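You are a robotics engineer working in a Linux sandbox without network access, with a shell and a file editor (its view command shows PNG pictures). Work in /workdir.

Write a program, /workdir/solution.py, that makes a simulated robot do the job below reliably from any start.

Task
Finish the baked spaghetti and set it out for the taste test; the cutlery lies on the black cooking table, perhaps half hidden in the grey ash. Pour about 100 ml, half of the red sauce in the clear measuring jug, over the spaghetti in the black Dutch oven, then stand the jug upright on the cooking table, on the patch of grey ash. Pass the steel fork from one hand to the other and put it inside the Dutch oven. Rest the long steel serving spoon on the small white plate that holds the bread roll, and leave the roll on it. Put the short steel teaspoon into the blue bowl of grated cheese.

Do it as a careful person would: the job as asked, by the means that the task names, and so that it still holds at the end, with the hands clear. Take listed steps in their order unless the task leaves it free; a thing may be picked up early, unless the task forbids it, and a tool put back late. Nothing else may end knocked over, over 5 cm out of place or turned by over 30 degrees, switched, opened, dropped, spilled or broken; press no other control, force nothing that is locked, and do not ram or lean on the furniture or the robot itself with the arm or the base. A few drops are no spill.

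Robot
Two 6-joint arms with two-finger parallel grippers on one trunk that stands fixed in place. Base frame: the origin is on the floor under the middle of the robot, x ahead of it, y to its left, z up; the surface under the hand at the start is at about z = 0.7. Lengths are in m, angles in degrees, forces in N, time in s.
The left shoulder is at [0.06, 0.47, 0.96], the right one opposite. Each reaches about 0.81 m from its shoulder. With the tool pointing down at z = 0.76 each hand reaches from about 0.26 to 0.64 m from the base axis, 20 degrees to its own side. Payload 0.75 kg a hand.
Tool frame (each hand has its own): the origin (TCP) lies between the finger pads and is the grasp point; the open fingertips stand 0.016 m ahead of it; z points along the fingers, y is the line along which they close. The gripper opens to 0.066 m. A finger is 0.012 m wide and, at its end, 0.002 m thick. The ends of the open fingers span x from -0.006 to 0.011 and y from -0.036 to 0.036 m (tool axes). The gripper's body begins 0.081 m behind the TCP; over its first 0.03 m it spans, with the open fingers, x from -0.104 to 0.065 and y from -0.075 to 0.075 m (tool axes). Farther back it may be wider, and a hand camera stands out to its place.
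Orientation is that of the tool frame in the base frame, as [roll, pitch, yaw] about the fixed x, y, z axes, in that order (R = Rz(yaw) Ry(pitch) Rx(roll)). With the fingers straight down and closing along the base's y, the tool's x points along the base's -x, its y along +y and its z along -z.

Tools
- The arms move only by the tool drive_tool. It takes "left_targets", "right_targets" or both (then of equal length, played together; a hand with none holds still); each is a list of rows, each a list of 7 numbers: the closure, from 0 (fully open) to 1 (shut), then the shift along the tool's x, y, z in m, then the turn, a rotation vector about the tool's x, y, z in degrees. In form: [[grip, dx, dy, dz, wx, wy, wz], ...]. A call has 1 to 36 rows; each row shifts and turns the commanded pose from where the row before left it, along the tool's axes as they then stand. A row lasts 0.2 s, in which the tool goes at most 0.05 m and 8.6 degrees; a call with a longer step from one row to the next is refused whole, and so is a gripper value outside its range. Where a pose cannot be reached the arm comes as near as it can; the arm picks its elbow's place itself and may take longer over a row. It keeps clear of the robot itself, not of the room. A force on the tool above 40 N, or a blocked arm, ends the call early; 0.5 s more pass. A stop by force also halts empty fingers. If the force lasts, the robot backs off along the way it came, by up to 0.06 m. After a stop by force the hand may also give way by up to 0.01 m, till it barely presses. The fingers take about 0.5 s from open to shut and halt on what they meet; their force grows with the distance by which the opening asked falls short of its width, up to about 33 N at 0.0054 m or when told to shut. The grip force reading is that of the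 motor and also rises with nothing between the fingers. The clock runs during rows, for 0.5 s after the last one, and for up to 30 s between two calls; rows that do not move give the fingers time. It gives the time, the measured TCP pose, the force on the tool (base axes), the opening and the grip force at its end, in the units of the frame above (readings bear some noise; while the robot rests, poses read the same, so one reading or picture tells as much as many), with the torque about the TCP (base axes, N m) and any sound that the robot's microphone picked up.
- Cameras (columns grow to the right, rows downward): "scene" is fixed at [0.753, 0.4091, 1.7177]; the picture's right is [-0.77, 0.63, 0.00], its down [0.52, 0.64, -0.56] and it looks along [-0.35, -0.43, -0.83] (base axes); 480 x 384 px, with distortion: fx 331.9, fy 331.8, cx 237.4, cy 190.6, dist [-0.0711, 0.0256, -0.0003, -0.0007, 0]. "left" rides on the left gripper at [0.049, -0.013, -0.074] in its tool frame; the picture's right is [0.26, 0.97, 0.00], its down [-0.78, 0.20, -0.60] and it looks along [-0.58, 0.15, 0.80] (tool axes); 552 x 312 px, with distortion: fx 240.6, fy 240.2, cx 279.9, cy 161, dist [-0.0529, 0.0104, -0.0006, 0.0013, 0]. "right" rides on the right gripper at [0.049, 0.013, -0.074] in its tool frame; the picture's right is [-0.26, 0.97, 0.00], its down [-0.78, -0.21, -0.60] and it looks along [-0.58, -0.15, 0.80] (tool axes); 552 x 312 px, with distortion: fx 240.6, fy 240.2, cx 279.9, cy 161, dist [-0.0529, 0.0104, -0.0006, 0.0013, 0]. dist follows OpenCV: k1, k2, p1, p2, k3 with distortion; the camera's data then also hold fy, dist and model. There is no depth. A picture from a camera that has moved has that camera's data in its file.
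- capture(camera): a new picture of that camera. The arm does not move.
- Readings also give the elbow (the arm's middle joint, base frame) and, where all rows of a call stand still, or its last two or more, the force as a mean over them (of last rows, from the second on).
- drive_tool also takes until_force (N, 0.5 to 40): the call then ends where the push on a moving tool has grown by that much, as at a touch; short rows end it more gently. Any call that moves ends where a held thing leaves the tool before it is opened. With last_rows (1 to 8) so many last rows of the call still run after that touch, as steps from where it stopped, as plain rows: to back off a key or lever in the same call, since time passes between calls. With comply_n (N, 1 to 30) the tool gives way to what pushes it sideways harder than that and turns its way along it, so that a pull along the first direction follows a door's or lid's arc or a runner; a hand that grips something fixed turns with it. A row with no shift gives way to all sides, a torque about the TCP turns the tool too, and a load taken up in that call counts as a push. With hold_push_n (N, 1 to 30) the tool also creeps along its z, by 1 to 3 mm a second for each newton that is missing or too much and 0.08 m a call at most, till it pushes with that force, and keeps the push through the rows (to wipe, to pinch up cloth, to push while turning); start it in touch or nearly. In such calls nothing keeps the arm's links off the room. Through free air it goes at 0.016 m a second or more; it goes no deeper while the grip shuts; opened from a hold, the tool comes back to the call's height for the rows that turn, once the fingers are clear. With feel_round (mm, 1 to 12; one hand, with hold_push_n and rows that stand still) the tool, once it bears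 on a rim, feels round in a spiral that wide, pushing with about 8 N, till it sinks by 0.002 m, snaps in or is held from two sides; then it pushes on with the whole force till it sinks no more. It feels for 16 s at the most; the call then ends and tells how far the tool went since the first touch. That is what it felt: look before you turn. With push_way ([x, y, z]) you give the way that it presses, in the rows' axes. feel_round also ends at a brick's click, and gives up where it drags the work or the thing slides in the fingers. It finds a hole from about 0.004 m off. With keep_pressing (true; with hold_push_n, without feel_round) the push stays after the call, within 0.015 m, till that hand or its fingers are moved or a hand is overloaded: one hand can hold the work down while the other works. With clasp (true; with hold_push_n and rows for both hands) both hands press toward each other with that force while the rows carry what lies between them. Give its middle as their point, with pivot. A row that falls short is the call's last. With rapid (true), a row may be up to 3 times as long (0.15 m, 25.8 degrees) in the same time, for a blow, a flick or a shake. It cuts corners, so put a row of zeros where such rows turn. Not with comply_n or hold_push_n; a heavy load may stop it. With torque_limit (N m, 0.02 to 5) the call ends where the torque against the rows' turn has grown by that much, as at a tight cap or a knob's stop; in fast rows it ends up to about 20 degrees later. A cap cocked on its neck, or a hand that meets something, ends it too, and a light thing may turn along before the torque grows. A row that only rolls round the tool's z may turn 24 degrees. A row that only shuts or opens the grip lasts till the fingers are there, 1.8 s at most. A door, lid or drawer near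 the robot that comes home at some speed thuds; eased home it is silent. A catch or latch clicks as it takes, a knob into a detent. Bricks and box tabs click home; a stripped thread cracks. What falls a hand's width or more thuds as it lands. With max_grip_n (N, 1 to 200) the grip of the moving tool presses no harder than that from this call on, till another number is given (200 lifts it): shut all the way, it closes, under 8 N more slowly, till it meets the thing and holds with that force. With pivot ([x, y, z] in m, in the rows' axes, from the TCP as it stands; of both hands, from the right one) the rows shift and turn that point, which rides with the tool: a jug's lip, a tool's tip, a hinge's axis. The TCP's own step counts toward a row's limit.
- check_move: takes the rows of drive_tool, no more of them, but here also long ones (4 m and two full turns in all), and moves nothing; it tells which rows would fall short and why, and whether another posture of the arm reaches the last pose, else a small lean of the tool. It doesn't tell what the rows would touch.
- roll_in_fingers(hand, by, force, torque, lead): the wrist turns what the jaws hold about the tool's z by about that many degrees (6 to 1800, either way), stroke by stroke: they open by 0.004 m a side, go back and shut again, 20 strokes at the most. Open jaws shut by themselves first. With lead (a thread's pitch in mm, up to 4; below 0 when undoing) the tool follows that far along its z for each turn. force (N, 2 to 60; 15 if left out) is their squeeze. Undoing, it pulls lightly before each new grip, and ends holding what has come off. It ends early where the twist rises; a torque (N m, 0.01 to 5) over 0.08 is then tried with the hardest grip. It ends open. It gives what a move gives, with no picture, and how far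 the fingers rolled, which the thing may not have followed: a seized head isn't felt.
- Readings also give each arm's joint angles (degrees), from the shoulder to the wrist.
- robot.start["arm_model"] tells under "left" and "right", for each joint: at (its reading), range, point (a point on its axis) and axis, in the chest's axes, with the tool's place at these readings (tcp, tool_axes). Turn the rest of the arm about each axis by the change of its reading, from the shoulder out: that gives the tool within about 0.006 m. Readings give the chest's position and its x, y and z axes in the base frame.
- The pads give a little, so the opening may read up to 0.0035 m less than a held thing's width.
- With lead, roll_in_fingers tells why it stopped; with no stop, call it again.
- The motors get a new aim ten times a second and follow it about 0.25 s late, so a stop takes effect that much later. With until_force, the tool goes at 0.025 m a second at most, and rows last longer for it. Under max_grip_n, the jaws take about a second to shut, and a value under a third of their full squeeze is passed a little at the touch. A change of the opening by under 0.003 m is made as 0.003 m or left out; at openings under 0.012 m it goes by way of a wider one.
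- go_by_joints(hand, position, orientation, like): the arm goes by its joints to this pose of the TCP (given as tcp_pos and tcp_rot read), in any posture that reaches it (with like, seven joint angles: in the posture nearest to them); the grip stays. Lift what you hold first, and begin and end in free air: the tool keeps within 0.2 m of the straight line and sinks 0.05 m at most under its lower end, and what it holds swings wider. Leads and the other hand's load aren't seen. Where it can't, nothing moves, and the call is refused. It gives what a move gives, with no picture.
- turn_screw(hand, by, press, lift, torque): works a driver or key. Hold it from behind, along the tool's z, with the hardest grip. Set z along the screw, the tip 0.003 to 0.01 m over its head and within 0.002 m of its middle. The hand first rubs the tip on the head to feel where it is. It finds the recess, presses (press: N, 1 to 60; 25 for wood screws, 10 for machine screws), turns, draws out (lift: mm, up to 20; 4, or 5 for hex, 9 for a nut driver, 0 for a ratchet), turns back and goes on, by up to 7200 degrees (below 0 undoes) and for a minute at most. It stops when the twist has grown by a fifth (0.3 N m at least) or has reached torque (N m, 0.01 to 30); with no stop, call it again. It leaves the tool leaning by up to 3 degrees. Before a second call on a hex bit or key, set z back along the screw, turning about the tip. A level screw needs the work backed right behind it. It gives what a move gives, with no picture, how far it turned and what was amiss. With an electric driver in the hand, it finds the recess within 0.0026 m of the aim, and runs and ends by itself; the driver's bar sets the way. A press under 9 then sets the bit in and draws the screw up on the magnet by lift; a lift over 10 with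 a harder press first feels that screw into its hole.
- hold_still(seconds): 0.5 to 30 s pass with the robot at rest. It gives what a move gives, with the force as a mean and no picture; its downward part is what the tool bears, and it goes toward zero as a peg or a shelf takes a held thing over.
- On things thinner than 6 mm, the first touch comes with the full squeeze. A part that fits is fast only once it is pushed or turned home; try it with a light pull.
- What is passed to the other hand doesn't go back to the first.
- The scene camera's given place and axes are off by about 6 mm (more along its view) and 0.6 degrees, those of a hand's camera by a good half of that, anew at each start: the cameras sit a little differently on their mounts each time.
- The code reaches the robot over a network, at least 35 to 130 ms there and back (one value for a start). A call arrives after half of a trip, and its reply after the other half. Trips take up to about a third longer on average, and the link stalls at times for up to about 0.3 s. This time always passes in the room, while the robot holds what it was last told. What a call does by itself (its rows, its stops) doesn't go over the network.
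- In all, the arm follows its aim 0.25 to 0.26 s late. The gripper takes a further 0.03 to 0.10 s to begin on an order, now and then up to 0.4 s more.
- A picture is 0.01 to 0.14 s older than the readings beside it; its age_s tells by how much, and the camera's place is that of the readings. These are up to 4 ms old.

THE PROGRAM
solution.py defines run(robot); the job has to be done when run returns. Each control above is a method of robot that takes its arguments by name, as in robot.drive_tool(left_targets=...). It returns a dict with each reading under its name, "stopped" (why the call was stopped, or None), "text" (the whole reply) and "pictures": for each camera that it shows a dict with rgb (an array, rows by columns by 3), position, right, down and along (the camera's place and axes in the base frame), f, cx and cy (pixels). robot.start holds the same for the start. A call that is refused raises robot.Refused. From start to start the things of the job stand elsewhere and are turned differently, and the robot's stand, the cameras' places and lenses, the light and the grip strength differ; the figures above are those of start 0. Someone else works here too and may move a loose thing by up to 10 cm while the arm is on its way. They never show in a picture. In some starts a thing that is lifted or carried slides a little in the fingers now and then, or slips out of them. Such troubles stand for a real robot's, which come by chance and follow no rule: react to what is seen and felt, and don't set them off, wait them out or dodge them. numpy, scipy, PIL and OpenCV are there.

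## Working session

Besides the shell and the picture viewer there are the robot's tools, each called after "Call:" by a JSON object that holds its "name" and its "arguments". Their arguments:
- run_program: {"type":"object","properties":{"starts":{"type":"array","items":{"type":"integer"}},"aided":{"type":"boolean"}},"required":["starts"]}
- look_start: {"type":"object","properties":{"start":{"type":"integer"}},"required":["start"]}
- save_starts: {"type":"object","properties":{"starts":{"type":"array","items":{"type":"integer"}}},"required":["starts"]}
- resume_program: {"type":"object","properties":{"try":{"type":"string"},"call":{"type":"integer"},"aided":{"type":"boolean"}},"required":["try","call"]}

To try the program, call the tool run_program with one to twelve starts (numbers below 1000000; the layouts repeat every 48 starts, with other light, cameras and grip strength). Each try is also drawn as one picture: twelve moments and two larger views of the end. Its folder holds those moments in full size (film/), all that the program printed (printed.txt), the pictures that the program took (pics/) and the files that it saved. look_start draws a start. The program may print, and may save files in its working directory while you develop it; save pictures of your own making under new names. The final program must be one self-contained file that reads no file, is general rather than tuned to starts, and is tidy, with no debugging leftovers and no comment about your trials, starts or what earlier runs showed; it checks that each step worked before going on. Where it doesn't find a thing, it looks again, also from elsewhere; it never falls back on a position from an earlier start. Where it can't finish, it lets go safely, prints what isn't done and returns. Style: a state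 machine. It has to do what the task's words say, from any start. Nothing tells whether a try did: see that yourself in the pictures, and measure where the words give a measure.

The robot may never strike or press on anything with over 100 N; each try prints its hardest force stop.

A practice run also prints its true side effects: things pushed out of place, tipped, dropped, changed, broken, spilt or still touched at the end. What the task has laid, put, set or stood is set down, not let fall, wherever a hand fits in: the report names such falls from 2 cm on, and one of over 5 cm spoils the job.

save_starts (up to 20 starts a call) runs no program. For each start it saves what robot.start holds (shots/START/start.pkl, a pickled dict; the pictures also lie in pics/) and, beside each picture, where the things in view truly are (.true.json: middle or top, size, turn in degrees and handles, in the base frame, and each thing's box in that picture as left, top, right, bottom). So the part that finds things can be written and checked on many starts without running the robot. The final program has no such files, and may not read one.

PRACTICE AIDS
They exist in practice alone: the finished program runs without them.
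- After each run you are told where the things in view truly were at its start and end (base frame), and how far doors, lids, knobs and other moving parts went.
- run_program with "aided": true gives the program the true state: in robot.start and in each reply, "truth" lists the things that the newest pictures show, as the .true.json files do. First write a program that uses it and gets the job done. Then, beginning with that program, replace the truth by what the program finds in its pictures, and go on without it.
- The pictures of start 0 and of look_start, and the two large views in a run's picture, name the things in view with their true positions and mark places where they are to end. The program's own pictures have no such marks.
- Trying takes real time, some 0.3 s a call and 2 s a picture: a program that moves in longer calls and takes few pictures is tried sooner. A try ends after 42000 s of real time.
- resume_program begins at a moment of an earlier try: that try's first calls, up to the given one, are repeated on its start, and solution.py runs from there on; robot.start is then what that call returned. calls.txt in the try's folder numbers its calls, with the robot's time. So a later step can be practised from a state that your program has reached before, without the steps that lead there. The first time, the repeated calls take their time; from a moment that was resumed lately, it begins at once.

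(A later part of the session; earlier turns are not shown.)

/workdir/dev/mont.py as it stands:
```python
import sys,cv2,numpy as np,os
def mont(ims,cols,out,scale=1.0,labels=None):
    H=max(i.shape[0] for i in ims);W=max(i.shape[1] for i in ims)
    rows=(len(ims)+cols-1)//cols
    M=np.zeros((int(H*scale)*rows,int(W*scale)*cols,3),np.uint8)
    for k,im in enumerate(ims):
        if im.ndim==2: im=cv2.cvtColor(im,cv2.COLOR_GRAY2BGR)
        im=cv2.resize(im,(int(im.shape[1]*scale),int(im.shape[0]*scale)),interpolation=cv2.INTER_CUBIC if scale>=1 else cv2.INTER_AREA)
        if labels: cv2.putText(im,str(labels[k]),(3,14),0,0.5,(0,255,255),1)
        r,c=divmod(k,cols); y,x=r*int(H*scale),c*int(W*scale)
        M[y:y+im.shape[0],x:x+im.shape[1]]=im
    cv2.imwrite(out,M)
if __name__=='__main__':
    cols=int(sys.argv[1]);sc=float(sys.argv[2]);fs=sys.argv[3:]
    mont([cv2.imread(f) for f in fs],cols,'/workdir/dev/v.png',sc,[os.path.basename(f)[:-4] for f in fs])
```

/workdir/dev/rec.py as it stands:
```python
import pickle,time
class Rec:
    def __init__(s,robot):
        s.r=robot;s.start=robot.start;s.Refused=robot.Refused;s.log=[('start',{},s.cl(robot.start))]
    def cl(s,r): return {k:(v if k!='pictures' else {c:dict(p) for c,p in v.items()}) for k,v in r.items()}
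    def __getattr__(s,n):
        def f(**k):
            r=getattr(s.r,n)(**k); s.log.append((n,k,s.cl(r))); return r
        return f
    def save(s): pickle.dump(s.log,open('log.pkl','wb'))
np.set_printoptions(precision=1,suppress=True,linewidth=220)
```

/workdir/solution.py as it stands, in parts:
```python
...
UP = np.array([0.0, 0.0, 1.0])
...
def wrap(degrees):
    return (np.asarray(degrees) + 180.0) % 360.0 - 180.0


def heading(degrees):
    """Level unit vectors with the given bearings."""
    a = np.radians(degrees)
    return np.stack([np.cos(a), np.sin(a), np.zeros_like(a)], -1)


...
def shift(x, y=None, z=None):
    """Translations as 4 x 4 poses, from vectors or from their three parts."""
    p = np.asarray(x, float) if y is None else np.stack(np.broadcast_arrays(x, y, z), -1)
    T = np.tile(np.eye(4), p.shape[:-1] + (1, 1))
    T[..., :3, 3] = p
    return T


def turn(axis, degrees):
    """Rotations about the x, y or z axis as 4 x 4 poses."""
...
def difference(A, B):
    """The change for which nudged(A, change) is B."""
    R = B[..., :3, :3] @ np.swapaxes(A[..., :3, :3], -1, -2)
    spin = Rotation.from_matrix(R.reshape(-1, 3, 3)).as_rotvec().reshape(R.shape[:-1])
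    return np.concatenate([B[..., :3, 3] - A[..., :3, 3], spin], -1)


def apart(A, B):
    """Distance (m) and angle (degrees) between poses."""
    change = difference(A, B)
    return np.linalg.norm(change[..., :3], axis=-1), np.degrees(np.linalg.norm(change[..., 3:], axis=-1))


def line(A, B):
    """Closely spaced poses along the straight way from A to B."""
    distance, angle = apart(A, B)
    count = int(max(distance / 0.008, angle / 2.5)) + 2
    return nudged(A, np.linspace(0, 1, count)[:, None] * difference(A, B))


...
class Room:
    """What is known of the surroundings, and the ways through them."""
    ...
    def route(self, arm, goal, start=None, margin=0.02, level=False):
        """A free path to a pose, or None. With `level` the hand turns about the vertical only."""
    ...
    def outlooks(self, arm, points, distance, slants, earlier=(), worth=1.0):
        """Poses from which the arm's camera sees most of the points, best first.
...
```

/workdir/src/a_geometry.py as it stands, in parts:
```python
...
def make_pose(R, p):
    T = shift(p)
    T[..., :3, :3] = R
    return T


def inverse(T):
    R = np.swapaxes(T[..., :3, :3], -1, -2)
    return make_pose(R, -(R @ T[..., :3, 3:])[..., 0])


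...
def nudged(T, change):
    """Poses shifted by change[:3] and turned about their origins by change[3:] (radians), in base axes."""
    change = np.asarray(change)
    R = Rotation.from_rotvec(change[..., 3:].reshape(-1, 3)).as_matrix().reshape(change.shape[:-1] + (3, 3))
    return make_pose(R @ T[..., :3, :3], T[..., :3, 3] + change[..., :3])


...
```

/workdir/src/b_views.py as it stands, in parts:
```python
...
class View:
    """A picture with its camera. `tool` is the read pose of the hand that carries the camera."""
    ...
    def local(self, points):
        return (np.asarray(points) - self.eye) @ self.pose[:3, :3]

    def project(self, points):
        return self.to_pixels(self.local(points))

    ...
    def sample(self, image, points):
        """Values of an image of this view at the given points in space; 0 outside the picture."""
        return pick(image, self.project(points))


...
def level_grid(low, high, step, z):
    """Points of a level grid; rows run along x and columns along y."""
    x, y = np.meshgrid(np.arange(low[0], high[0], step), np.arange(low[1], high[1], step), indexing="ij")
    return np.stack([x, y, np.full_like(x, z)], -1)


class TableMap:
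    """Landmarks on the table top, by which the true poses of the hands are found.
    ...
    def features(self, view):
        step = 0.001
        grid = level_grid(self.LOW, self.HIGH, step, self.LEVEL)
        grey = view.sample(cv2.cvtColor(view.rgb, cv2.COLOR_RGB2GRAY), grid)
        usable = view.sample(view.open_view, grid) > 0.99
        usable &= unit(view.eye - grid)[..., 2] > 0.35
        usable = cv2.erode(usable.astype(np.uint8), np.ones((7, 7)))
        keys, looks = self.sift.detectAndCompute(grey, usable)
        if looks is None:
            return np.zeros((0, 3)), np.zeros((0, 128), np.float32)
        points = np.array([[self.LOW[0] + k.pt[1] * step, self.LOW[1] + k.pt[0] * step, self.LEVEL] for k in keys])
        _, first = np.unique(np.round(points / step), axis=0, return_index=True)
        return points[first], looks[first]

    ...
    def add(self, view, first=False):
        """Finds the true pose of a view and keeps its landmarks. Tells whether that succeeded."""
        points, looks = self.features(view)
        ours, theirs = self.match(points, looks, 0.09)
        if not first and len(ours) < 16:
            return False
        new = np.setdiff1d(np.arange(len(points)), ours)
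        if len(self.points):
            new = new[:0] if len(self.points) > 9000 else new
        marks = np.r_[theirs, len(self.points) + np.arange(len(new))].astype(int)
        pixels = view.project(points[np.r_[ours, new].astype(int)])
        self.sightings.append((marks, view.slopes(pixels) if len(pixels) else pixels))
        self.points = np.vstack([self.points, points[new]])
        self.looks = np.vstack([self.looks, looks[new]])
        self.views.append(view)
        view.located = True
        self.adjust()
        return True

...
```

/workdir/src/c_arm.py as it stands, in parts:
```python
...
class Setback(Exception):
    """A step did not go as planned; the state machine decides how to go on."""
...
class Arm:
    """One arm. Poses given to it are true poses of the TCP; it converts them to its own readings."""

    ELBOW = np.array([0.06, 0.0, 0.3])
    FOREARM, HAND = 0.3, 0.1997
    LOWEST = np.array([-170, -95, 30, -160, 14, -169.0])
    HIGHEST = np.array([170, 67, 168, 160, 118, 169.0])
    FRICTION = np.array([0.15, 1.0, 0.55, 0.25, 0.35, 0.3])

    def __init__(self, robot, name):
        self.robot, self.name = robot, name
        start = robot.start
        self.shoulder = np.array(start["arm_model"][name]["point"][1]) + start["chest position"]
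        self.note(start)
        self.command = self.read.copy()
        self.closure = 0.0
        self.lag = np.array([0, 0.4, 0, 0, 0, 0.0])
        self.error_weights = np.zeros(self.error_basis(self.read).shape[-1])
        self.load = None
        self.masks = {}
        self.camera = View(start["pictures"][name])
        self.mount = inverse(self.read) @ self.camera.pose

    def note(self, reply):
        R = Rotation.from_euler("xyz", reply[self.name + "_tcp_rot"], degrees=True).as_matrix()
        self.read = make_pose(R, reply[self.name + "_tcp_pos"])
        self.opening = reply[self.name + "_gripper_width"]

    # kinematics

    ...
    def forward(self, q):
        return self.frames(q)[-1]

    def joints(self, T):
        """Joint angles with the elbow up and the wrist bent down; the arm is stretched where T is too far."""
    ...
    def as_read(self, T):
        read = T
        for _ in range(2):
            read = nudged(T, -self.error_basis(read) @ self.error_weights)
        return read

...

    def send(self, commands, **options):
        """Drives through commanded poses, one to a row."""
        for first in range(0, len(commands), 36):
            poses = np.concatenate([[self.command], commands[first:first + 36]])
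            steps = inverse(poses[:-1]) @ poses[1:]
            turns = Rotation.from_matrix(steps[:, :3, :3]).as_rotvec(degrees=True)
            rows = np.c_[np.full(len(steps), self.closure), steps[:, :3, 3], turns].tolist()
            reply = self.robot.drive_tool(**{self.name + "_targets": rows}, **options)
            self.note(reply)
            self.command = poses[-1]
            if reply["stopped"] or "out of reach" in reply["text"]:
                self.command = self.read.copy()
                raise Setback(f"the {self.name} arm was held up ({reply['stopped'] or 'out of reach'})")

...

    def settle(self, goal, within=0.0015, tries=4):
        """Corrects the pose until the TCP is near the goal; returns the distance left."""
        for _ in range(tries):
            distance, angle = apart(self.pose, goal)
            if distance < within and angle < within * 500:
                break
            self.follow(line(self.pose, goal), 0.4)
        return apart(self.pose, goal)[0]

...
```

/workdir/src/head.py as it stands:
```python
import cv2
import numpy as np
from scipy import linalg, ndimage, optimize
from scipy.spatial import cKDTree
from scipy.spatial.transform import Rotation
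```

View /workdir/dev/v.png

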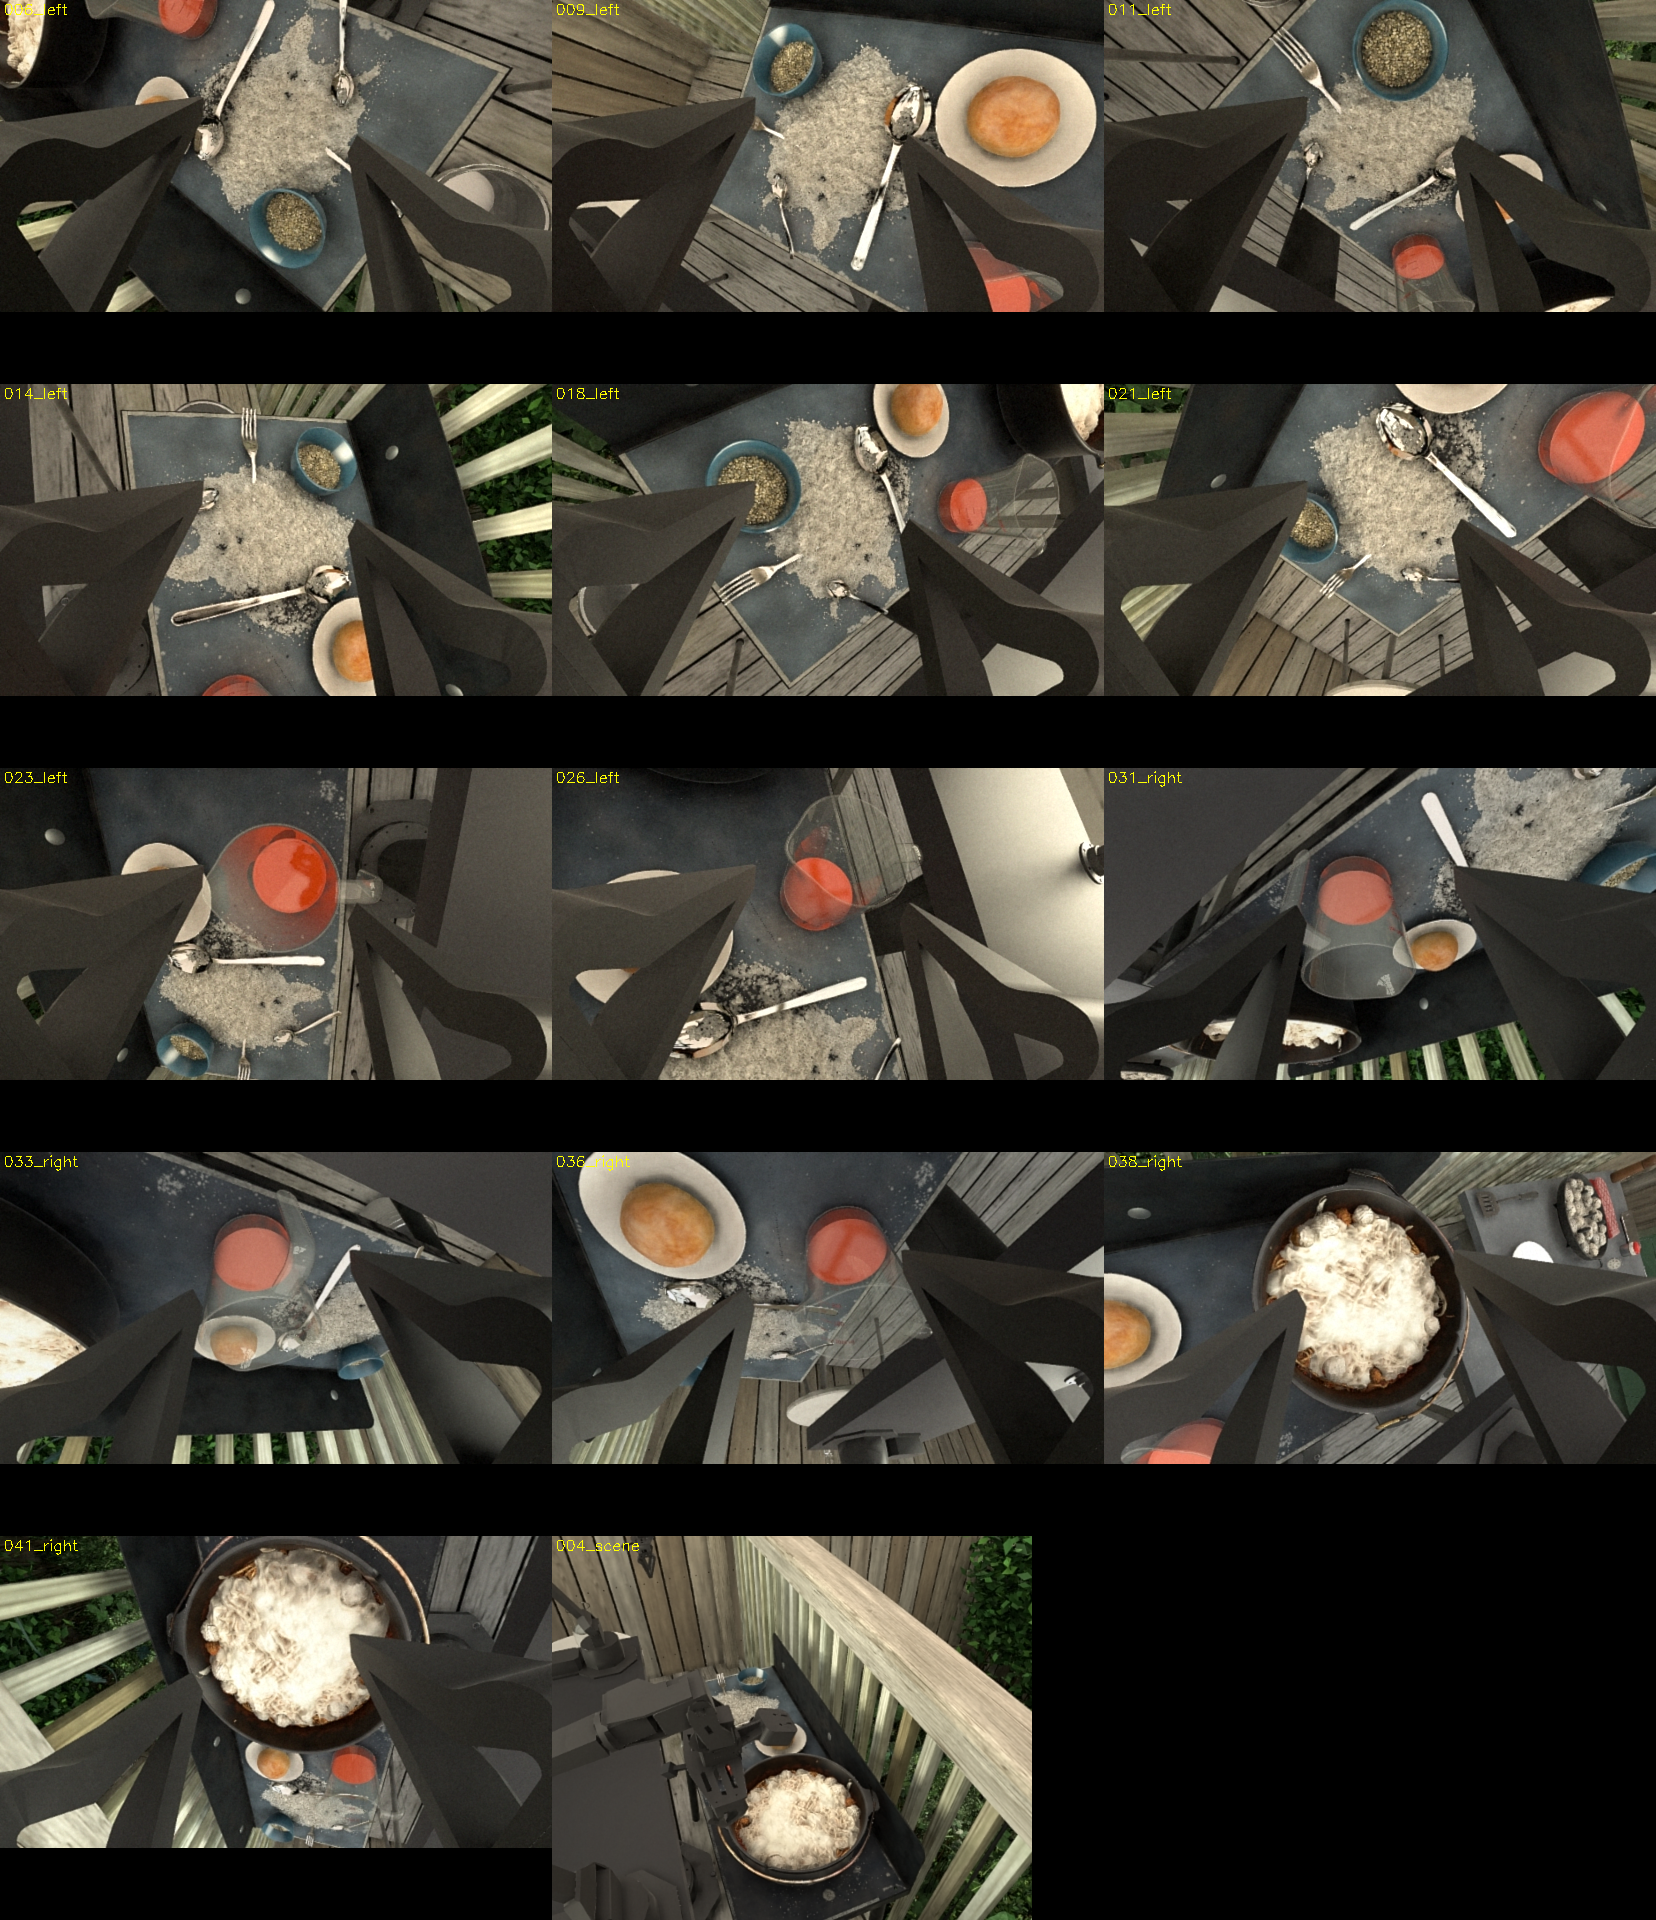

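```bash
cd /workdir && cat > dev/lib.py <<'EOF'
import sys,pickle,json,time,glob,os; sys.path.insert(0,'/workdir/dev')
for f in ['/workdir/src/head.py']+sorted(glob.glob('/workdir/src/[a-z]_*.py')): exec(compile(open(f).read(),f,'exec'))
from mont import mont
np.set_printoptions(precision=1,suppress=True,linewidth=220)
class FakeRobot:
    def __init__(s,start): s.start=start
def load_log(run):
    run=(glob.glob(f'/workdir/runs/{run}')+glob.glob(f'/workdir/runs/{run}*'))[0]
    return pickle.load(open(f'{run}/log.pkl','rb'))
def load_views(run,locate=True):
    log=load_log(run);rb=FakeRobot(log[0][2])
    arms={n:Arm(rb,n) for n in('left','right')};V=[];M=TableMap(list(arms.values()))
    for k,(n,a,r) in enumerate(log):
        if 'left_tcp_pos' in r:
            for x in arms.values():x.note(r)
        for c,p in r.get('pictures',{}).items():
            if k==0 and c!='scene': continue
            v=View(p,arms.get(c));v.name=c;v.k=k;v.truth=r.get('truth')
            if locate and v.arm: M.add(v,not M.views)
            V.append(v)
    return log,arms,V,M
def truth(log):
    T={}
    for n,a,r in log[::-1]:
        for t in r.get('truth') or []: T[t['name']]=t
    return T
def draw(im,v,P,col,k=1,closed=False,n=8):
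    P=np.asarray(P,float)
    if closed:P=np.vstack([P,P[:1]])
    Q=np.vstack([np.linspace(a,b,n) for a,b in zip(P[:-1],P[1:])])
    Q=Q[v.local(Q)[:,2]>0.02]
    if len(Q)>1: cv2.polylines(im,[np.round(((v.project(Q)+0.5)*k-0.5)*16).astype(np.int32)],False,col,1,cv2.LINE_AA,4)
def dots(im,v,P,col,k=1):
    P=np.asarray(P,float).reshape(-1,3);P=P[v.local(P)[:,2]>0.02]
    for u in (v.project(P)+.5)*k-.5:
        if 0<=u[0]<im.shape[1]-1 and 0<=u[1]<im.shape[0]-1: im[int(round(u[1])),int(round(u[0]))]=col
def bgr(v,k=1): return cv2.resize(v.rgb[...,::-1],None,fx=k,fy=k,interpolation=cv2.INTER_CUBIC)
def crop(im,v,P,k,size):
    u=((v.project(np.array([P]))[0]+.5)*k).astype(int);h=size//2
    p=cv2.copyMakeBorder(im,size,size,size,size,0);u=np.clip(u,-h,[im.shape[1]+h,im.shape[0]+h])+size
    return p[u[1]-h:u[1]+h,u[0]-h:u[0]+h].copy()
EOF
cat > dev/t11.py <<'EOF'
from lib import *
np.set_printoptions(precision=2)
log=load_log(sys.argv[1]);rb=FakeRobot(log[0][2])
for name in ('left','right'):
    a=Arm(rb,name);C=a.read.copy();prev=a.joints(a.read)
    for n,k,r in log:
        if n=='drive_tool' and name+'_targets' in k:
            Q=[a.joints(C)]
            for row in k[name+'_targets']:
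                C=C@make_pose(Rotation.from_rotvec(row[4:],degrees=True).as_matrix(),row[1:4]);Q.append(a.joints(C))
            a.note(r);q=a.joints(a.read)
            print(name[0],len(Q),q.round(0),'moved',q-prev,'miss',q-Q[-1],'last',np.sign(Q[-1]-Q[-2]).astype(int));prev=q
EOF
python3 dev/t11.py 006
```

```text
l 15 [  1. -26. 104.  -1. 102.   1.] moved [ 51.36 -34.73  29.39  -0.66   4.35  51.12] miss [ 0.9   0.61  0.06 -0.97 -0.46  0.6 ] last [ 1 -1  1  1  1  1]
l 13 [ -7.  12. 105. -36.  80.  -3.] moved [ -7.77  37.82   1.69 -35.64 -21.67  -3.96] miss [ 0.33 -0.67  0.05 -0.41  0.12  0.69] last [-1  1  1 -1 -1 -1]
l 36 [-59.  42.  57.  43.  94. 120.] moved [-52.64  30.16 -48.52  79.48  13.7  122.64] miss [ 0.04 -0.62  0.24 -0.25  0.3  -0.33] last [-1  1 -1  1 -1  1]
l 13 [-23.  17.  87.   7.  71. 117.] moved [ 36.21 -24.73  29.64 -36.59 -23.27  -2.46] miss [-0.25  1.72 -0.1  -0.45 -0.21  0.06] last [ 1 -1  1 -1 -1 -1]
l 14 [-65.  32.  77.  40. 104.  40.] moved [-41.77  14.49  -9.89  33.91  33.62 -77.01] miss [ 0.2  -0.49  0.34 -0.2  -0.13  0.07] last [-1  1 -1  1  1 -1]
l 37 [-16.   7. 105. -29.  62. -98.] moved [  48.69  -25.19   28.3   -69.47  -41.83 -138.23] miss [-0.18 -0.56 -0.17 -0.35  0.11  0.47] last [ 1  1  1 -1 -1 -1]
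l 10 [  -6.    9.  107.  -43.   51. -125.] moved [  9.91   2.03   1.77 -13.86 -11.11 -26.93] miss [-0.17 -0.55 -0.04 -0.61  0.32  0.77] last [ 1  1  1 -1 -1 -1]
l 12 [ -40.   36.   55.    4.   82. -156.] moved [-33.18  27.08 -51.62  46.79  30.92 -30.8 ] miss [ 0.2  -0.57  0.53 -0.56 -0.08  0.09] last [-1  1 -1  1  1 -1]
l 13 [ -64.   31.   63.   -0.   68. -138.] moved [-24.43  -4.27   8.17  -4.21 -13.99  17.72] miss [ 0.29  1.62 -0.39  0.28  0.56 -0.39] last [-1 -1  1 -1 -1  1]
l 12 [-32.  41.  65. -54.  82. -91.] moved [ 32.36   9.31   2.18 -54.08  13.74  46.8 ] miss [-0.19 -0.29 -0.72  0.44  0.21 -0.76] last [ 1  1  1 -1  1  1]
l 21 [ -1. -27. 102.  -0. 104.  -2.] moved [ 30.98 -67.26  36.87  54.2   21.96  89.78] miss [ 1.24  0.76 -0.35 -1.37 -0.05  0.89] last [ 1 -1  1  1  1  1]
r 20 [ -1. -26. 103.   1. 102.  -1.] moved [-62.69 -50.1   49.92   1.13  -1.3  -62.36] miss [-1.16  0.63 -0.32  1.2   0.21 -0.78] last [-1 -1  1 -1 -1 -1]
r 28 [ 81.  48.  45. -17.  88. 105.] moved [ 82.58  73.45 -58.21 -18.09 -14.11 105.9 ] miss [-0.15 -0.48 -0.01 -0.22  0.29 -0.36] last [ 1  1 -1 -1 -1  1]
r 13 [ 73.   8. 109. -10.  47.  43.] moved [ -8.39 -39.2   64.13   7.12 -40.8  -61.4 ] miss [ 0.4   0.99 -0.49 -0.44  0.63  0.73] last [-1 -1  1  1 -1 -1]
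r 19 [ 39.  32.  73.  15.  77. -89.] moved [ -34.16   23.33  -36.48   24.45   30.42 -132.27] miss [ 0.11 -0.53  0.39  0.37 -0.29  0.28] last [-1  1 -1  1  1 -1]
r 17 [  53.   24.   69.  -49.   97. -128.] moved [ 14.44  -7.34  -4.23 -63.76  19.65 -39.01] miss [-0.11  1.54 -0.09  0.73  0.14  0.41] last [ 1 -1 -1 -1  1 -1]
r 19 [ 11. -15. 106.  -8.  74. -86.] moved [-42.34 -38.82  37.56  40.81 -23.41  42.22] miss [-0.62  0.73 -0.11  0.92  0.27 -0.91] last [-1 -1  1  1 -1  1]
r 8 [ 11. -13. 115.  -9.  64. -85.] moved [-0.11  1.71  8.68 -0.29 -9.88  0.97] miss [-0.69 -0.66 -0.05  1.47  0.09 -1.12] last [-1  1  1 -1 -1  1]
r 4 [ 11. -14. 114.  -9.  64. -84.] moved [ 0.19 -0.86 -0.66 -0.22  0.69  0.33] miss [-0.76  0.85  0.59  1.4  -0.14 -1.08] last [ 1 -1 -1 -1  1  1]
r 4 [ 11. -13. 115.  -9.  64. -84.] moved [ 0.15  0.53  0.9  -0.16 -0.75  0.7 ] miss [-0.3  -0.94  0.07  1.06  0.14 -0.39] last [-1  1  1  1 -1  1]
r 4 [ 11. -14. 115.  -9.  64. -84.] moved [-0.08 -0.8  -0.47  0.37  0.56 -0.75] miss [-0.13  0.36  1.11  0.92 -0.27  0.01] last [-1 -1 -1  1  1 -1]
r 4 [ 10. -12. 113.  -8.  64. -85.] moved [-0.52  2.39 -1.82  0.26 -0.25 -0.51] miss [-0.33 -0.96  1.09  1.05  0.06 -0.11] last [-1  1 -1  1 -1 -1]
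r 4 [ 10. -12. 113.  -9.  64. -85.] moved [-0.03 -0.87 -0.23 -0.32  0.22 -0.12] miss [-0.79  0.6   0.77  1.36 -0.39 -0.93] last [ 1 -1  1 -1  1  1]
r 4 [ 11. -12. 113.  -8.  64. -85.] moved [ 0.16  0.77  0.71  0.34 -0.3   0.09] miss [-0.79 -0.89  0.27  1.08 -0.31 -1.05] last [ 1  1  1  1 -1  1]
r 4 [ 11. -12. 112.  -9.  64. -85.] moved [-0.02 -0.65 -0.88 -0.15  0.24 -0.09] miss [-0.85  0.8   0.87  1.59 -0.6  -1.27] last [ 1 -1 -1 -1  1  1]
r 4 [ 11. -12. 112.  -9.  65. -85.] moved [ 0.07 -0.13 -0.79 -0.11  1.06  0.16] miss [-0.77  0.86  0.79  1.25 -0.3  -0.43] last [ 1 -1 -1  1  1 -1]
r 4 [ 11. -13. 112.  -9.  65. -85.] moved [ 0.4  -0.74  0.89 -0.08  0.09  0.34] miss [-1.11  0.76 -0.01  1.58 -0.36 -1.46] last [ 1 -1  1 -1  1  1]
r 4 [ 12. -13. 112.  -9.  66. -84.] moved [ 0.49  0.03 -0.4  -0.17  0.25  0.58] miss [-0.89 -0.98  0.9   1.52 -0.11 -1.23] last [ 1  1 -1 -1  1  1]
r 4 [ 11. -13. 112.  -9.  65. -84.] moved [-0.13  0.62  0.25 -0.18 -0.67 -0.08] miss [-0.59 -0.73 -0.06  1.13  0.11 -0.6 ] last [-1  1  1  1 -1 -1]
r 4 [ 11. -13. 112.  -8.  65. -84.] moved [-0.23 -0.97 -0.28  0.56  0.59 -0.3 ] miss [-0.81  0.74  0.8   1.18 -0.34 -0.85] last [-1 -1 -1  1  1 -1]
r 12 [ 12.  -6. 126. -11.  45. -80.] moved [  0.66   7.2   13.74  -2.62 -20.2    4.61] miss [-0.07 -0.64  0.02  0.99  0.08 -0.28] last [-1  1  1 -1 -1  1]
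r 4 [ 11.  -7. 125.  -9.  46. -82.] moved [-0.79 -0.87 -0.64  1.63  0.59 -2.24] miss [-0.31  0.92  0.68  1.62 -0.23 -1.02] last [-1 -1 -1  1  1 -1]
r 4 [ 11.  -7. 126. -11.  45. -80.] moved [ 0.26  0.61  0.87 -1.25 -0.85  1.62] miss [-0.41 -0.74  0.13  1.68 -0.1  -0.9 ] last [ 1  1  1 -1 -1  1]
r 4 [ 11.  -7. 125. -10.  46. -81.] moved [-0.13 -0.47 -1.01  0.52  0.99 -0.71] miss [-0.13  1.01  0.6   1.51 -0.22 -0.61] last [-1 -1 -1  1  1 -1]
```

```bash
cd /workdir && cat > dev/t11.py <<'EOF'
from lib import *
np.set_printoptions(precision=2)
for run in sys.argv[1:]:
  log=load_log(run);rb=FakeRobot(log[0][2])
  for name in ('left','right'):
    a=Arm(rb,name);C0=a.read.copy();C=C0.copy();prev=a.joints(a.read);D=[]
    for n,k,r in log:
        if n=='drive_tool' and name+'_targets' in k:
            Q=[a.joints(C)]
            for row in k[name+'_targets']:
                C=C@make_pose(Rotation.from_rotvec(row[4:],degrees=True).as_matrix(),row[1:4]);Q.append(a.joints(C))
            a.note(r);q=a.joints(a.read)
            if 'out of reach' in r['text'] or r['stopped']: break
            D.append((C.copy(),q,np.sign(Q[-1]-Q[-2]),q-prev));prev=q
    if len(D)<8: continue
    Cs=np.array([d[0] for d in D]);q=np.array([d[1] for d in D]);s=np.array([d[2] for d in D])
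    def res(x):
        c=a.joints(nudged(C0,x[:6]*[1e-3,1e-3,1e-3,.01745,.01745,.01745])@inverse(C0)@Cs)
        return q-c-x[6:12]+x[12:]*s
    x=optimize.least_squares(lambda x:res(x).ravel(),np.zeros(18),loss='soft_l1',f_scale=.1).x
    print(run,name,log[0][2][name+'_tcp_pos'],log[0][2][name+'_tcp_rot'],'D',x[:6],'bias',x[6:12],'fric',x[12:],'res',np.median(abs(res(x)),0),res(x).std(0))
    if run=='006':print(np.c_[res(x),s,q[:,1:3]])
EOF
python3 dev/t11.py 006 005_start32 005_start44; python3 - <<'EOF'
import pickle
for s in range(0,48,5):
    d=pickle.load(open(f'/workdir/shots/{s}/start.pkl','rb'));print(d['left_tcp_pos'],d['left_tcp_rot'],d['right_tcp_pos'],d['right_tcp_rot'],d['chest position'])
EOF
```

```text
006 left [0.3154, 0.1617, 1.0837] [179.5, -0.5, 179.9] D [ 5.37  5.86  6.3  -0.9  -0.58  1.24] bias [-1.21  0.96  0.34  0.08  0.01 -0.09] fric [0.24 0.88 0.48 0.33 0.1  0.21] res [0.06 0.2  0.05 0.07 0.15 0.07] [0.13 0.34 0.18 0.21 0.18 0.2 ]
[[  0.    -0.62  -0.05   0.24  -0.17   0.     1.    -1.     1.     1.     1.     1.   -25.97 103.75]
 [  0.01  -0.2    0.15  -0.03  -0.09   0.12  -1.     1.     1.    -1.    -1.    -1.    11.85 105.43]
 [ -0.14  -0.07   0.01  -0.01   0.02  -0.06  -1.     1.    -1.     1.    -1.     1.    42.01  56.92]
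 [ -0.13   0.59   0.08  -0.21  -0.15  -0.26   1.    -1.     1.    -1.    -1.    -1.    17.28  86.55]
 [  0.04   0.11  -0.04  -0.02  -0.18   0.04  -1.     1.    -1.     1.     1.    -1.    31.77  76.66]
 [ -0.05  -0.01  -0.03   0.07  -0.01  -0.08   1.     1.     1.    -1.    -1.    -1.     6.58 104.96]
 [ -0.05  -0.09   0.04   0.06   0.06   0.07   1.     1.     1.    -1.    -1.    -1.     8.61 106.73]
 [ -0.06   0.06   0.03   0.03  -0.01  -0.01  -1.     1.    -1.     1.     1.    -1.    35.69  55.11]
 [  0.15   0.46   0.18  -0.31   0.41   0.06  -1.    -1.     1.    -1.    -1.     1.    31.42  63.28]
 [  0.09   0.32  -0.29   0.5    0.23  -0.5    1.     1.     1.    -1.     1.     1.    40.72  65.46]
 [  0.32  -0.44  -0.47  -0.17   0.25   0.29   1.    -1.     1.     1.     1.     1.   -26.53 102.33]]
006 right [0.2839, -0.0594, 1.074] [-179.3, -0.4, -179.9] D [-2.76 -0.44  7.76  0.9  -0.68  0.03] bias [-0.25  0.95  0.02  0.39  0.23 -0.25] fric [0.19 0.82 0.38 0.17 0.18 0.3 ] res [0.06 0.1  0.12 0.12 0.09 0.19] [0.15 0.23 0.26 0.2  0.16 0.32]
[[  0.09  -0.19  -0.42  -0.32  -0.03   0.17  -1.    -1.     1.    -1.    -1.    -1.   -25.94 103.36]
 [ -0.01  -0.02   0.08  -0.25  -0.31  -0.07   1.     1.    -1.    -1.    -1.     1.    47.51  45.16]
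 [  0.03   0.02  -0.06   0.02   0.31  -0.09  -1.    -1.     1.     1.    -1.    -1.     8.31 109.29]
 [  0.03   0.39  -0.19  -0.16  -0.11   0.23  -1.     1.    -1.     1.     1.    -1.    31.64  72.8 ]
 [  0.09   0.82  -0.62   0.13   0.06   0.06   1.    -1.    -1.    -1.     1.    -1.    24.3   68.58]
 [ -0.08  -0.03  -0.16  -0.19   0.17   0.14  -1.    -1.     1.     1.    -1.     1.   -14.52 106.14]
 [ -0.33   0.16  -0.06   0.03   0.01  -0.08  -1.     1.     1.    -1.    -1.     1.   -12.81 114.82]
 [  0.05   0.06  -0.19  -0.06   0.14  -0.03   1.    -1.    -1.    -1.     1.     1.   -13.67 114.16]
 [  0.06  -0.12   0.06  -0.04   0.06   0.65  -1.     1.     1.     1.    -1.     1.   -13.14 115.07]
 [  0.3   -0.44   0.32  -0.21   0.01   0.46  -1.    -1.    -1.     1.     1.    -1.   -13.94 114.6 ]
 [  0.06  -0.14   0.31  -0.07  -0.02   0.32  -1.     1.    -1.     1.    -1.    -1.   -11.55 112.77]
 [  0.02  -0.19   0.74  -0.1   -0.1    0.11   1.    -1.     1.    -1.     1.     1.   -12.42 112.54]
 [ -0.04  -0.07   0.26  -0.02  -0.39  -0.02   1.     1.     1.     1.    -1.     1.   -11.65 113.26]
 [ -0.04   0.01   0.08   0.12  -0.31  -0.23   1.    -1.    -1.    -1.     1.     1.   -12.31 112.38]
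 [  0.06   0.08   0.     0.12  -0.02   0.01   1.    -1.    -1.     1.     1.    -1.   -12.44 111.58]
 [ -0.31  -0.02  -0.04   0.14  -0.08  -0.43   1.    -1.     1.    -1.     1.     1.   -13.17 112.47]
 [ -0.11  -0.13   0.12   0.09   0.17  -0.22   1.     1.    -1.    -1.     1.     1.   -13.14 112.08]
 [ -0.22   0.11  -0.08   0.04   0.03  -0.19  -1.     1.     1.     1.    -1.    -1.   -12.52 112.32]
 [ -0.37  -0.04   0.01   0.06  -0.06  -0.42  -1.    -1.    -1.     1.     1.    -1.   -13.49 112.04]
 [  0.06   0.1    0.06  -0.55   0.05   0.82  -1.     1.     1.    -1.    -1.     1.    -6.29 125.78]
 [ -0.13   0.04  -0.05   0.4    0.09  -0.51  -1.    -1.    -1.     1.     1.    -1.    -7.16 125.14]
 [  0.11  -0.01   0.17   0.13  -0.14   0.2    1.     1.     1.    -1.    -1.     1.    -6.55 126.01]
 [  0.06   0.13  -0.14   0.28   0.1   -0.11  -1.    -1.    -1.     1.     1.    -1.    -7.02 125.  ]]
005_start32 left [0.325, 0.1397, 1.0456] [179.5, -0.5, 179.9] D [ 4.42  4.24  7.57 -0.85 -0.68  0.78] bias [-0.82  1.21  0.33  0.06 -0.18 -0.07] fric [0.16 1.14 0.47 0.28 0.33 0.26] res [0.09 0.24 0.23 0.16 0.2  0.18] [0.13 0.39 0.43 0.31 0.29 0.3 ]
005_start32 right [0.2822, -0.0686, 1.045] [-179.5, -0.3, -179.9] D [-1.37 -0.27  7.52  0.76 -0.4  -0.02] bias [-0.16  0.79  0.42 -0.04 -0.15 -0.21] fric [0.26 0.96 0.74 0.38 0.41 0.34] res [0.08 0.38 0.3  0.24 0.25 0.21] [0.15 0.48 0.44 0.43 0.36 0.52]
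005_start44 left [0.3942, 0.2818, 1.0466] [179.8, -0.6, 179.9] D [-2.77 -2.2   6.99 -0.5  -0.76 -0.38] bias [ 0.49  1.35  0.08  0.14 -0.07  0.02] fric [0.25 1.15 0.62 0.34 0.39 0.33] res [0.09 0.2  0.15 0.21 0.16 0.13] [0.18 0.33 0.33 0.34 0.2  0.29]
005_start44 right [0.283, -0.0624, 1.0447] [-179.3, -0.4, 180.0] D [ 0.38 -0.63  9.2   0.93 -0.58 -0.  ] bias [ 0.01  1.17  0.48 -0.01 -0.08 -0.11] fric [0.22 1.09 0.8  0.39 0.42 0.31] res [0.05 0.26 0.24 0.21 0.24 0.22] [0.2  0.46 0.37 0.3  0.36 0.25]
[0.2987, 0.1919, 1.1399] [179.6, -0.3, -179.9] [0.3428, -0.0871, 1.0455] [-179.4, -0.4, -179.9] [-0.0002, -0.0001, 0.96]
[0.3263, 0.1385, 1.0452] [179.4, -0.4, -180.0] [0.3301, -0.1269, 1.0459] [-179.6, -0.3, 180.0] [0.0002, -0.0, 0.9599]
[0.3157, 0.275, 1.1547] [179.7, -0.4, 179.9] [0.2881, -0.036, 1.0746] [-179.3, -0.3, -179.9] [-0.0, 0.0, 0.9601]
[0.3026, 0.1841, 1.0881] [179.6, -0.4, -180.0] [0.3968, -0.4706, 1.0838] [179.9, -0.6, -180.0] [0.0003, -0.0, 0.96]
[0.2935, 0.1983, 1.1268] [179.5, -0.4, 179.9] [0.2871, -0.0383, 1.0442] [-179.2, -0.4, 180.0] [-0.0001, -0.0001, 0.9601]
[0.3168, 0.1589, 1.0464] [179.6, -0.3, 179.9] [0.2607, -0.1257, 1.0869] [-179.5, -0.4, -179.9] [0.0001, 0.0, 0.9598]
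[0.3645, 0.2059, 1.0461] [179.5, -0.5, 179.9] [0.2841, -0.0571, 1.0455] [-179.4, -0.3, -180.0] [0.0, -0.0001, 0.9601]
[0.2933, 0.1996, 1.1113] [179.5, -0.4, 180.0] [0.3343, -0.1163, 1.0457] [-179.4, -0.3, 180.0] [-0.0001, -0.0001, 0.96]
[0.3135, 0.1652, 1.0468] [179.5, -0.3, 179.9] [0.3407, -0.0957, 1.0451] [-179.4, -0.4, 180.0] [0.0001, 0.0, 0.96]
[0.366, 0.2035, 1.0462] [179.6, -0.5, -179.9] [0.2881, -0.0343, 1.0442] [-179.2, -0.3, 180.0] [0.0001, 0.0001, 0.9601]
```

```bash
cd /workdir
cat > dev/build.sh <<'EOF'
#!/bin/bash
cd /workdir
cat src/head.py src/[a-y]_*.py "$@" > solution.py
python3 -m py_compile solution.py && wc -l solution.py
EOF
chmod +x dev/build.sh
python3 - <<'EOF'
p='/workdir/src/c_arm.py';s=open(p).read()
s=s.replace('''    FRICTION = np.array([0.15, 1.0, 0.55, 0.25, 0.35, 0.3])
''','''    SAG = np.array([0, 0.9, 0.25, 0, 0, 0])
    FRICTION = np.array([0.18, 0.8, 0.45, 0.25, 0.25, 0.25])
''')
s=s.replace('''        self.lag = np.array([0, 0.4, 0, 0, 0, 0.0])
''','''        self.lag = np.c_[self.SAG, self.FRICTION]
        self.lag_spread = np.eye(2) * (0.3 * self.FRICTION[:, None, None]) ** 2
''')
s=s.replace('''        self.opening = reply[self.name + "_gripper_width"]
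''','''        self.opening = reply[self.name + "_gripper_width"]
        self.reply = reply
''')
i=s.index('    def send(');j=s.index('    def settle(')
s=s[:i]+'''    def take_command(self):
        """Makes the pose at which the arm stands its commanded pose."""
        pose = self.forward(self.joints(self.read) - self.lag[:, 0])
        angles = Rotation.from_matrix(pose[:3, :3]).as_euler("xyz", degrees=True)
        try:
            self.note(self.robot.go_by_joints(hand=self.name, position=pose[:3, 3].tolist(), orientation=angles.tolist(),
                                              like=self.reply[self.name + "_joint angles"]))
            self.command = pose
        except self.robot.Refused:
            self.command = self.read.copy()

    def send(self, commands, **options):
        """Drives through commanded poses, one to a row."""
        for first in range(0, len(commands), 36):
            poses = np.concatenate([[self.command], commands[first:first + 36]])
            steps = inverse(poses[:-1]) @ poses[1:]
            turns = Rotation.from_matrix(steps[:, :3, :3]).as_rotvec(degrees=True)
            rows = np.c_[np.full(len(steps), self.closure), steps[:, :3, 3], turns].tolist()
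            reply = self.robot.drive_tool(**{self.name + "_targets": rows}, **options)
            self.note(reply)
            self.command = poses[-1]
            if reply["stopped"] or "out of reach" in reply["text"]:
                self.take_command()
                raise Setback(f"the {self.name} arm was held up ({reply['stopped'] or 'out of reach'})")

    def follow(self, path, pace=1.0, free=True):
        """Moves along true poses at a share of full pace, with a lead against the joints' sag and friction.
        Free moves, which touch nothing, serve to learn both."""
        now = self.joints(self.read)
        q = self.joints(self.as_read(path))
        q += np.linspace(1, 0, len(q))[:, None] ** 4 * wrap(now - q[0])
        poses = self.forward(q)
        distance, angle = apart(poses[:-1], poses[1:])
        effort = np.maximum(np.maximum(distance / 0.028, angle / 6.0), np.abs(np.diff(q, axis=0)).max(1) / 9.0)
        effort = np.r_[0, np.cumsum(effort / pace + 1e-9)]
        count = int(np.ceil(effort[-1])) + 2
        speed = np.minimum(np.minimum(np.arange(count) + 1, count - np.arange(count)), 3)
        times = np.cumsum(speed) / speed.sum() * effort[-1]
        q = np.stack([np.interp(times, effort, q[:, k]) for k in range(6)], -1)

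        sag, friction = self.lag.T
        lead = np.clip((self.joints(self.command) - now + sag) / friction, -1, 1)
        commands, last = [self.command], now
        for row in q:
            lead, last = np.clip(lead + (row - last) / 0.06, -1, 1), row
            aim = self.forward(row - sag + lead * friction)
            distance, angle = apart(commands[-1], aim)
            parts = int(max(distance / 0.046, angle / 8.0)) + 1
            commands += list(nudged(commands[-1], np.outer(np.arange(1, parts + 1) / parts, difference(commands[-1], aim))))
        self.send(np.array(commands[1:]))
        if free:
            self.learn_lag(self.joints(self.read) - q[-1], lead, np.abs(q[-1] - now)[1:].max())

    def learn_lag(self, miss, lead, travel):
        """One step of a Kalman filter for each joint's sag and friction; both change with the posture."""
        drift = self.FRICTION * (0.08 + 0.008 * min(travel, 40))
        spread = self.lag_spread + np.eye(2) * drift[:, None, None] ** 2
        effect = np.c_[np.ones(6), -lead]
        shared = (spread @ effect[..., None])[..., 0]
        noise = 0.08 ** 2 + ((1 - np.abs(lead)) * self.FRICTION) ** 2
        gain = shared / ((effect * shared).sum(1) + noise)[:, None]
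        self.lag += gain * np.clip(miss, -1.5, 1.5)[:, None]
        self.lag[:, 1] = np.clip(self.lag[:, 1], 0.2 * self.FRICTION, 3 * self.FRICTION)
        self.lag_spread = spread - gain[:, :, None] * shared[:, None]

'''+s[j:]
open(p,'w').write(s)

p='/workdir/src/b_views.py';s=open(p).read()
s=s.replace('''        grey = view.sample(cv2.cvtColor(view.rgb, cv2.COLOR_RGB2GRAY), grid)
''','''        pixel = max(view.eye[2] - self.LEVEL, 0.05) / view.K[0, 0]
        grey = cv2.GaussianBlur(cv2.cvtColor(view.rgb, cv2.COLOR_RGB2GRAY), (0, 0), 0.4 * step / pixel)
        grey = view.sample(grey, grid)
''')
s=s.replace('''        new = np.setdiff1d(np.arange(len(points)), ours)
        if len(self.points):
            new = new[:0] if len(self.points) > 9000 else new
''','''        new = np.setdiff1d(np.arange(len(points)), ours)
        if len(self.points):
            crowd = cKDTree(self.points).query_ball_point(points[new], 0.01, return_length=True)
            new = new[crowd < 14]
''')
open(p,'w').write(s)
EOF
cat > dev/exp2.py <<'EOF'
np.set_printoptions(precision=1,suppress=True,linewidth=220)
def run(robot):
    robot=Rec(robot)
    try: survey(robot)
    finally: robot.save()
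def survey(robot):
    L,R=arms=[Arm(robot,n) for n in('left','right')];room=Room(arms);M=TableMap(arms)
    for a in arms:
        T=a.read;a.take_command();print(difference(T,a.read)*[1e3,1e3,1e3,57,57,57],a.reply['text'][:200])
    def go(a,T):
        p=room.route(a,T)
        if p is None: return False
        a.follow(p);return True
    def snap(a): return View(robot.capture(camera=a.name)['pictures'][a.name],a)
    def look(a,pts,dist,slants,earlier,worth=1.0):
        t=time.time()
        for T in room.outlooks(a,pts,dist,slants,earlier,worth)[:30]:
            if go(a,T):
                t1=time.time();e=difference(T,a.pose)
                v=snap(a);t2=time.time();ok=M.add(v,not M.views);print(a.name,ok,e*[1e3,1e3,1e3,57,57,57],v.error*[1e3,1e3,1e3,57,57,57],round(t1-t,1),round(t2-t1,1),round(time.time()-t2,1));earlier.append(v);return v
        print('no view')
    park=lambda a: shift(.28,a.shoulder[1]*1.0,1.12)@turn('y',180)
    print(go(R,park(R)),go(L,park(L)))
    scene=View(robot.capture(camera='scene')['pictures']['scene'])
    zone=level_grid((.24,.04),(.66,.44),.04,.705).reshape(-1,3);E=[]
    for i in range(6):
        look(L,zone,.36 if i<3 else .3,(0,12,24),E)
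    T={t['name']:t for t in robot.start['truth']};c=np.array(T['measuring jug']['centre'])*[1,1,0];sp=np.array(T['cooking table coal spot']['top'])
    jug=np.vstack([c+heading(np.arange(0,360,30))*r+UP*z for r,z in((.105,.83),(.1,.76),(.05,.73))]+[sp+heading(np.arange(0,360,60))*.06])
    E=[]
    for i in range(2): look(L,jug,.3,(0,15,30),E)
    go(L,park(L))
    for i in range(3): look(R,jug,.3,(0,15,30,45),E)
    c=np.array(T['dutch oven']['centre'])*[1,1,0];E=[]
    for i in range(2): look(R,c+heading(np.arange(0,360,15))*.15+UP*.85,.33,(0,15,30),E)
    for d in ([0,0,-.03],[.01,0,0],[0,0,.004],[-.004,.003,0],[0,0,-.03]):
        G=shift(d)@R.pose;R.follow(line(R.pose,G),.4);e=[difference(G,R.pose)[:3]*1e3]
        for k in range(2): R.settle(G,.001,1);e.append(difference(G,R.pose)[:3]*1e3)
        print(*e)
    print(R.lag.T.round(2).tolist())
EOF
dev/build.sh dev/rec.py dev/exp2.py
```

```text
764 solution.py
```

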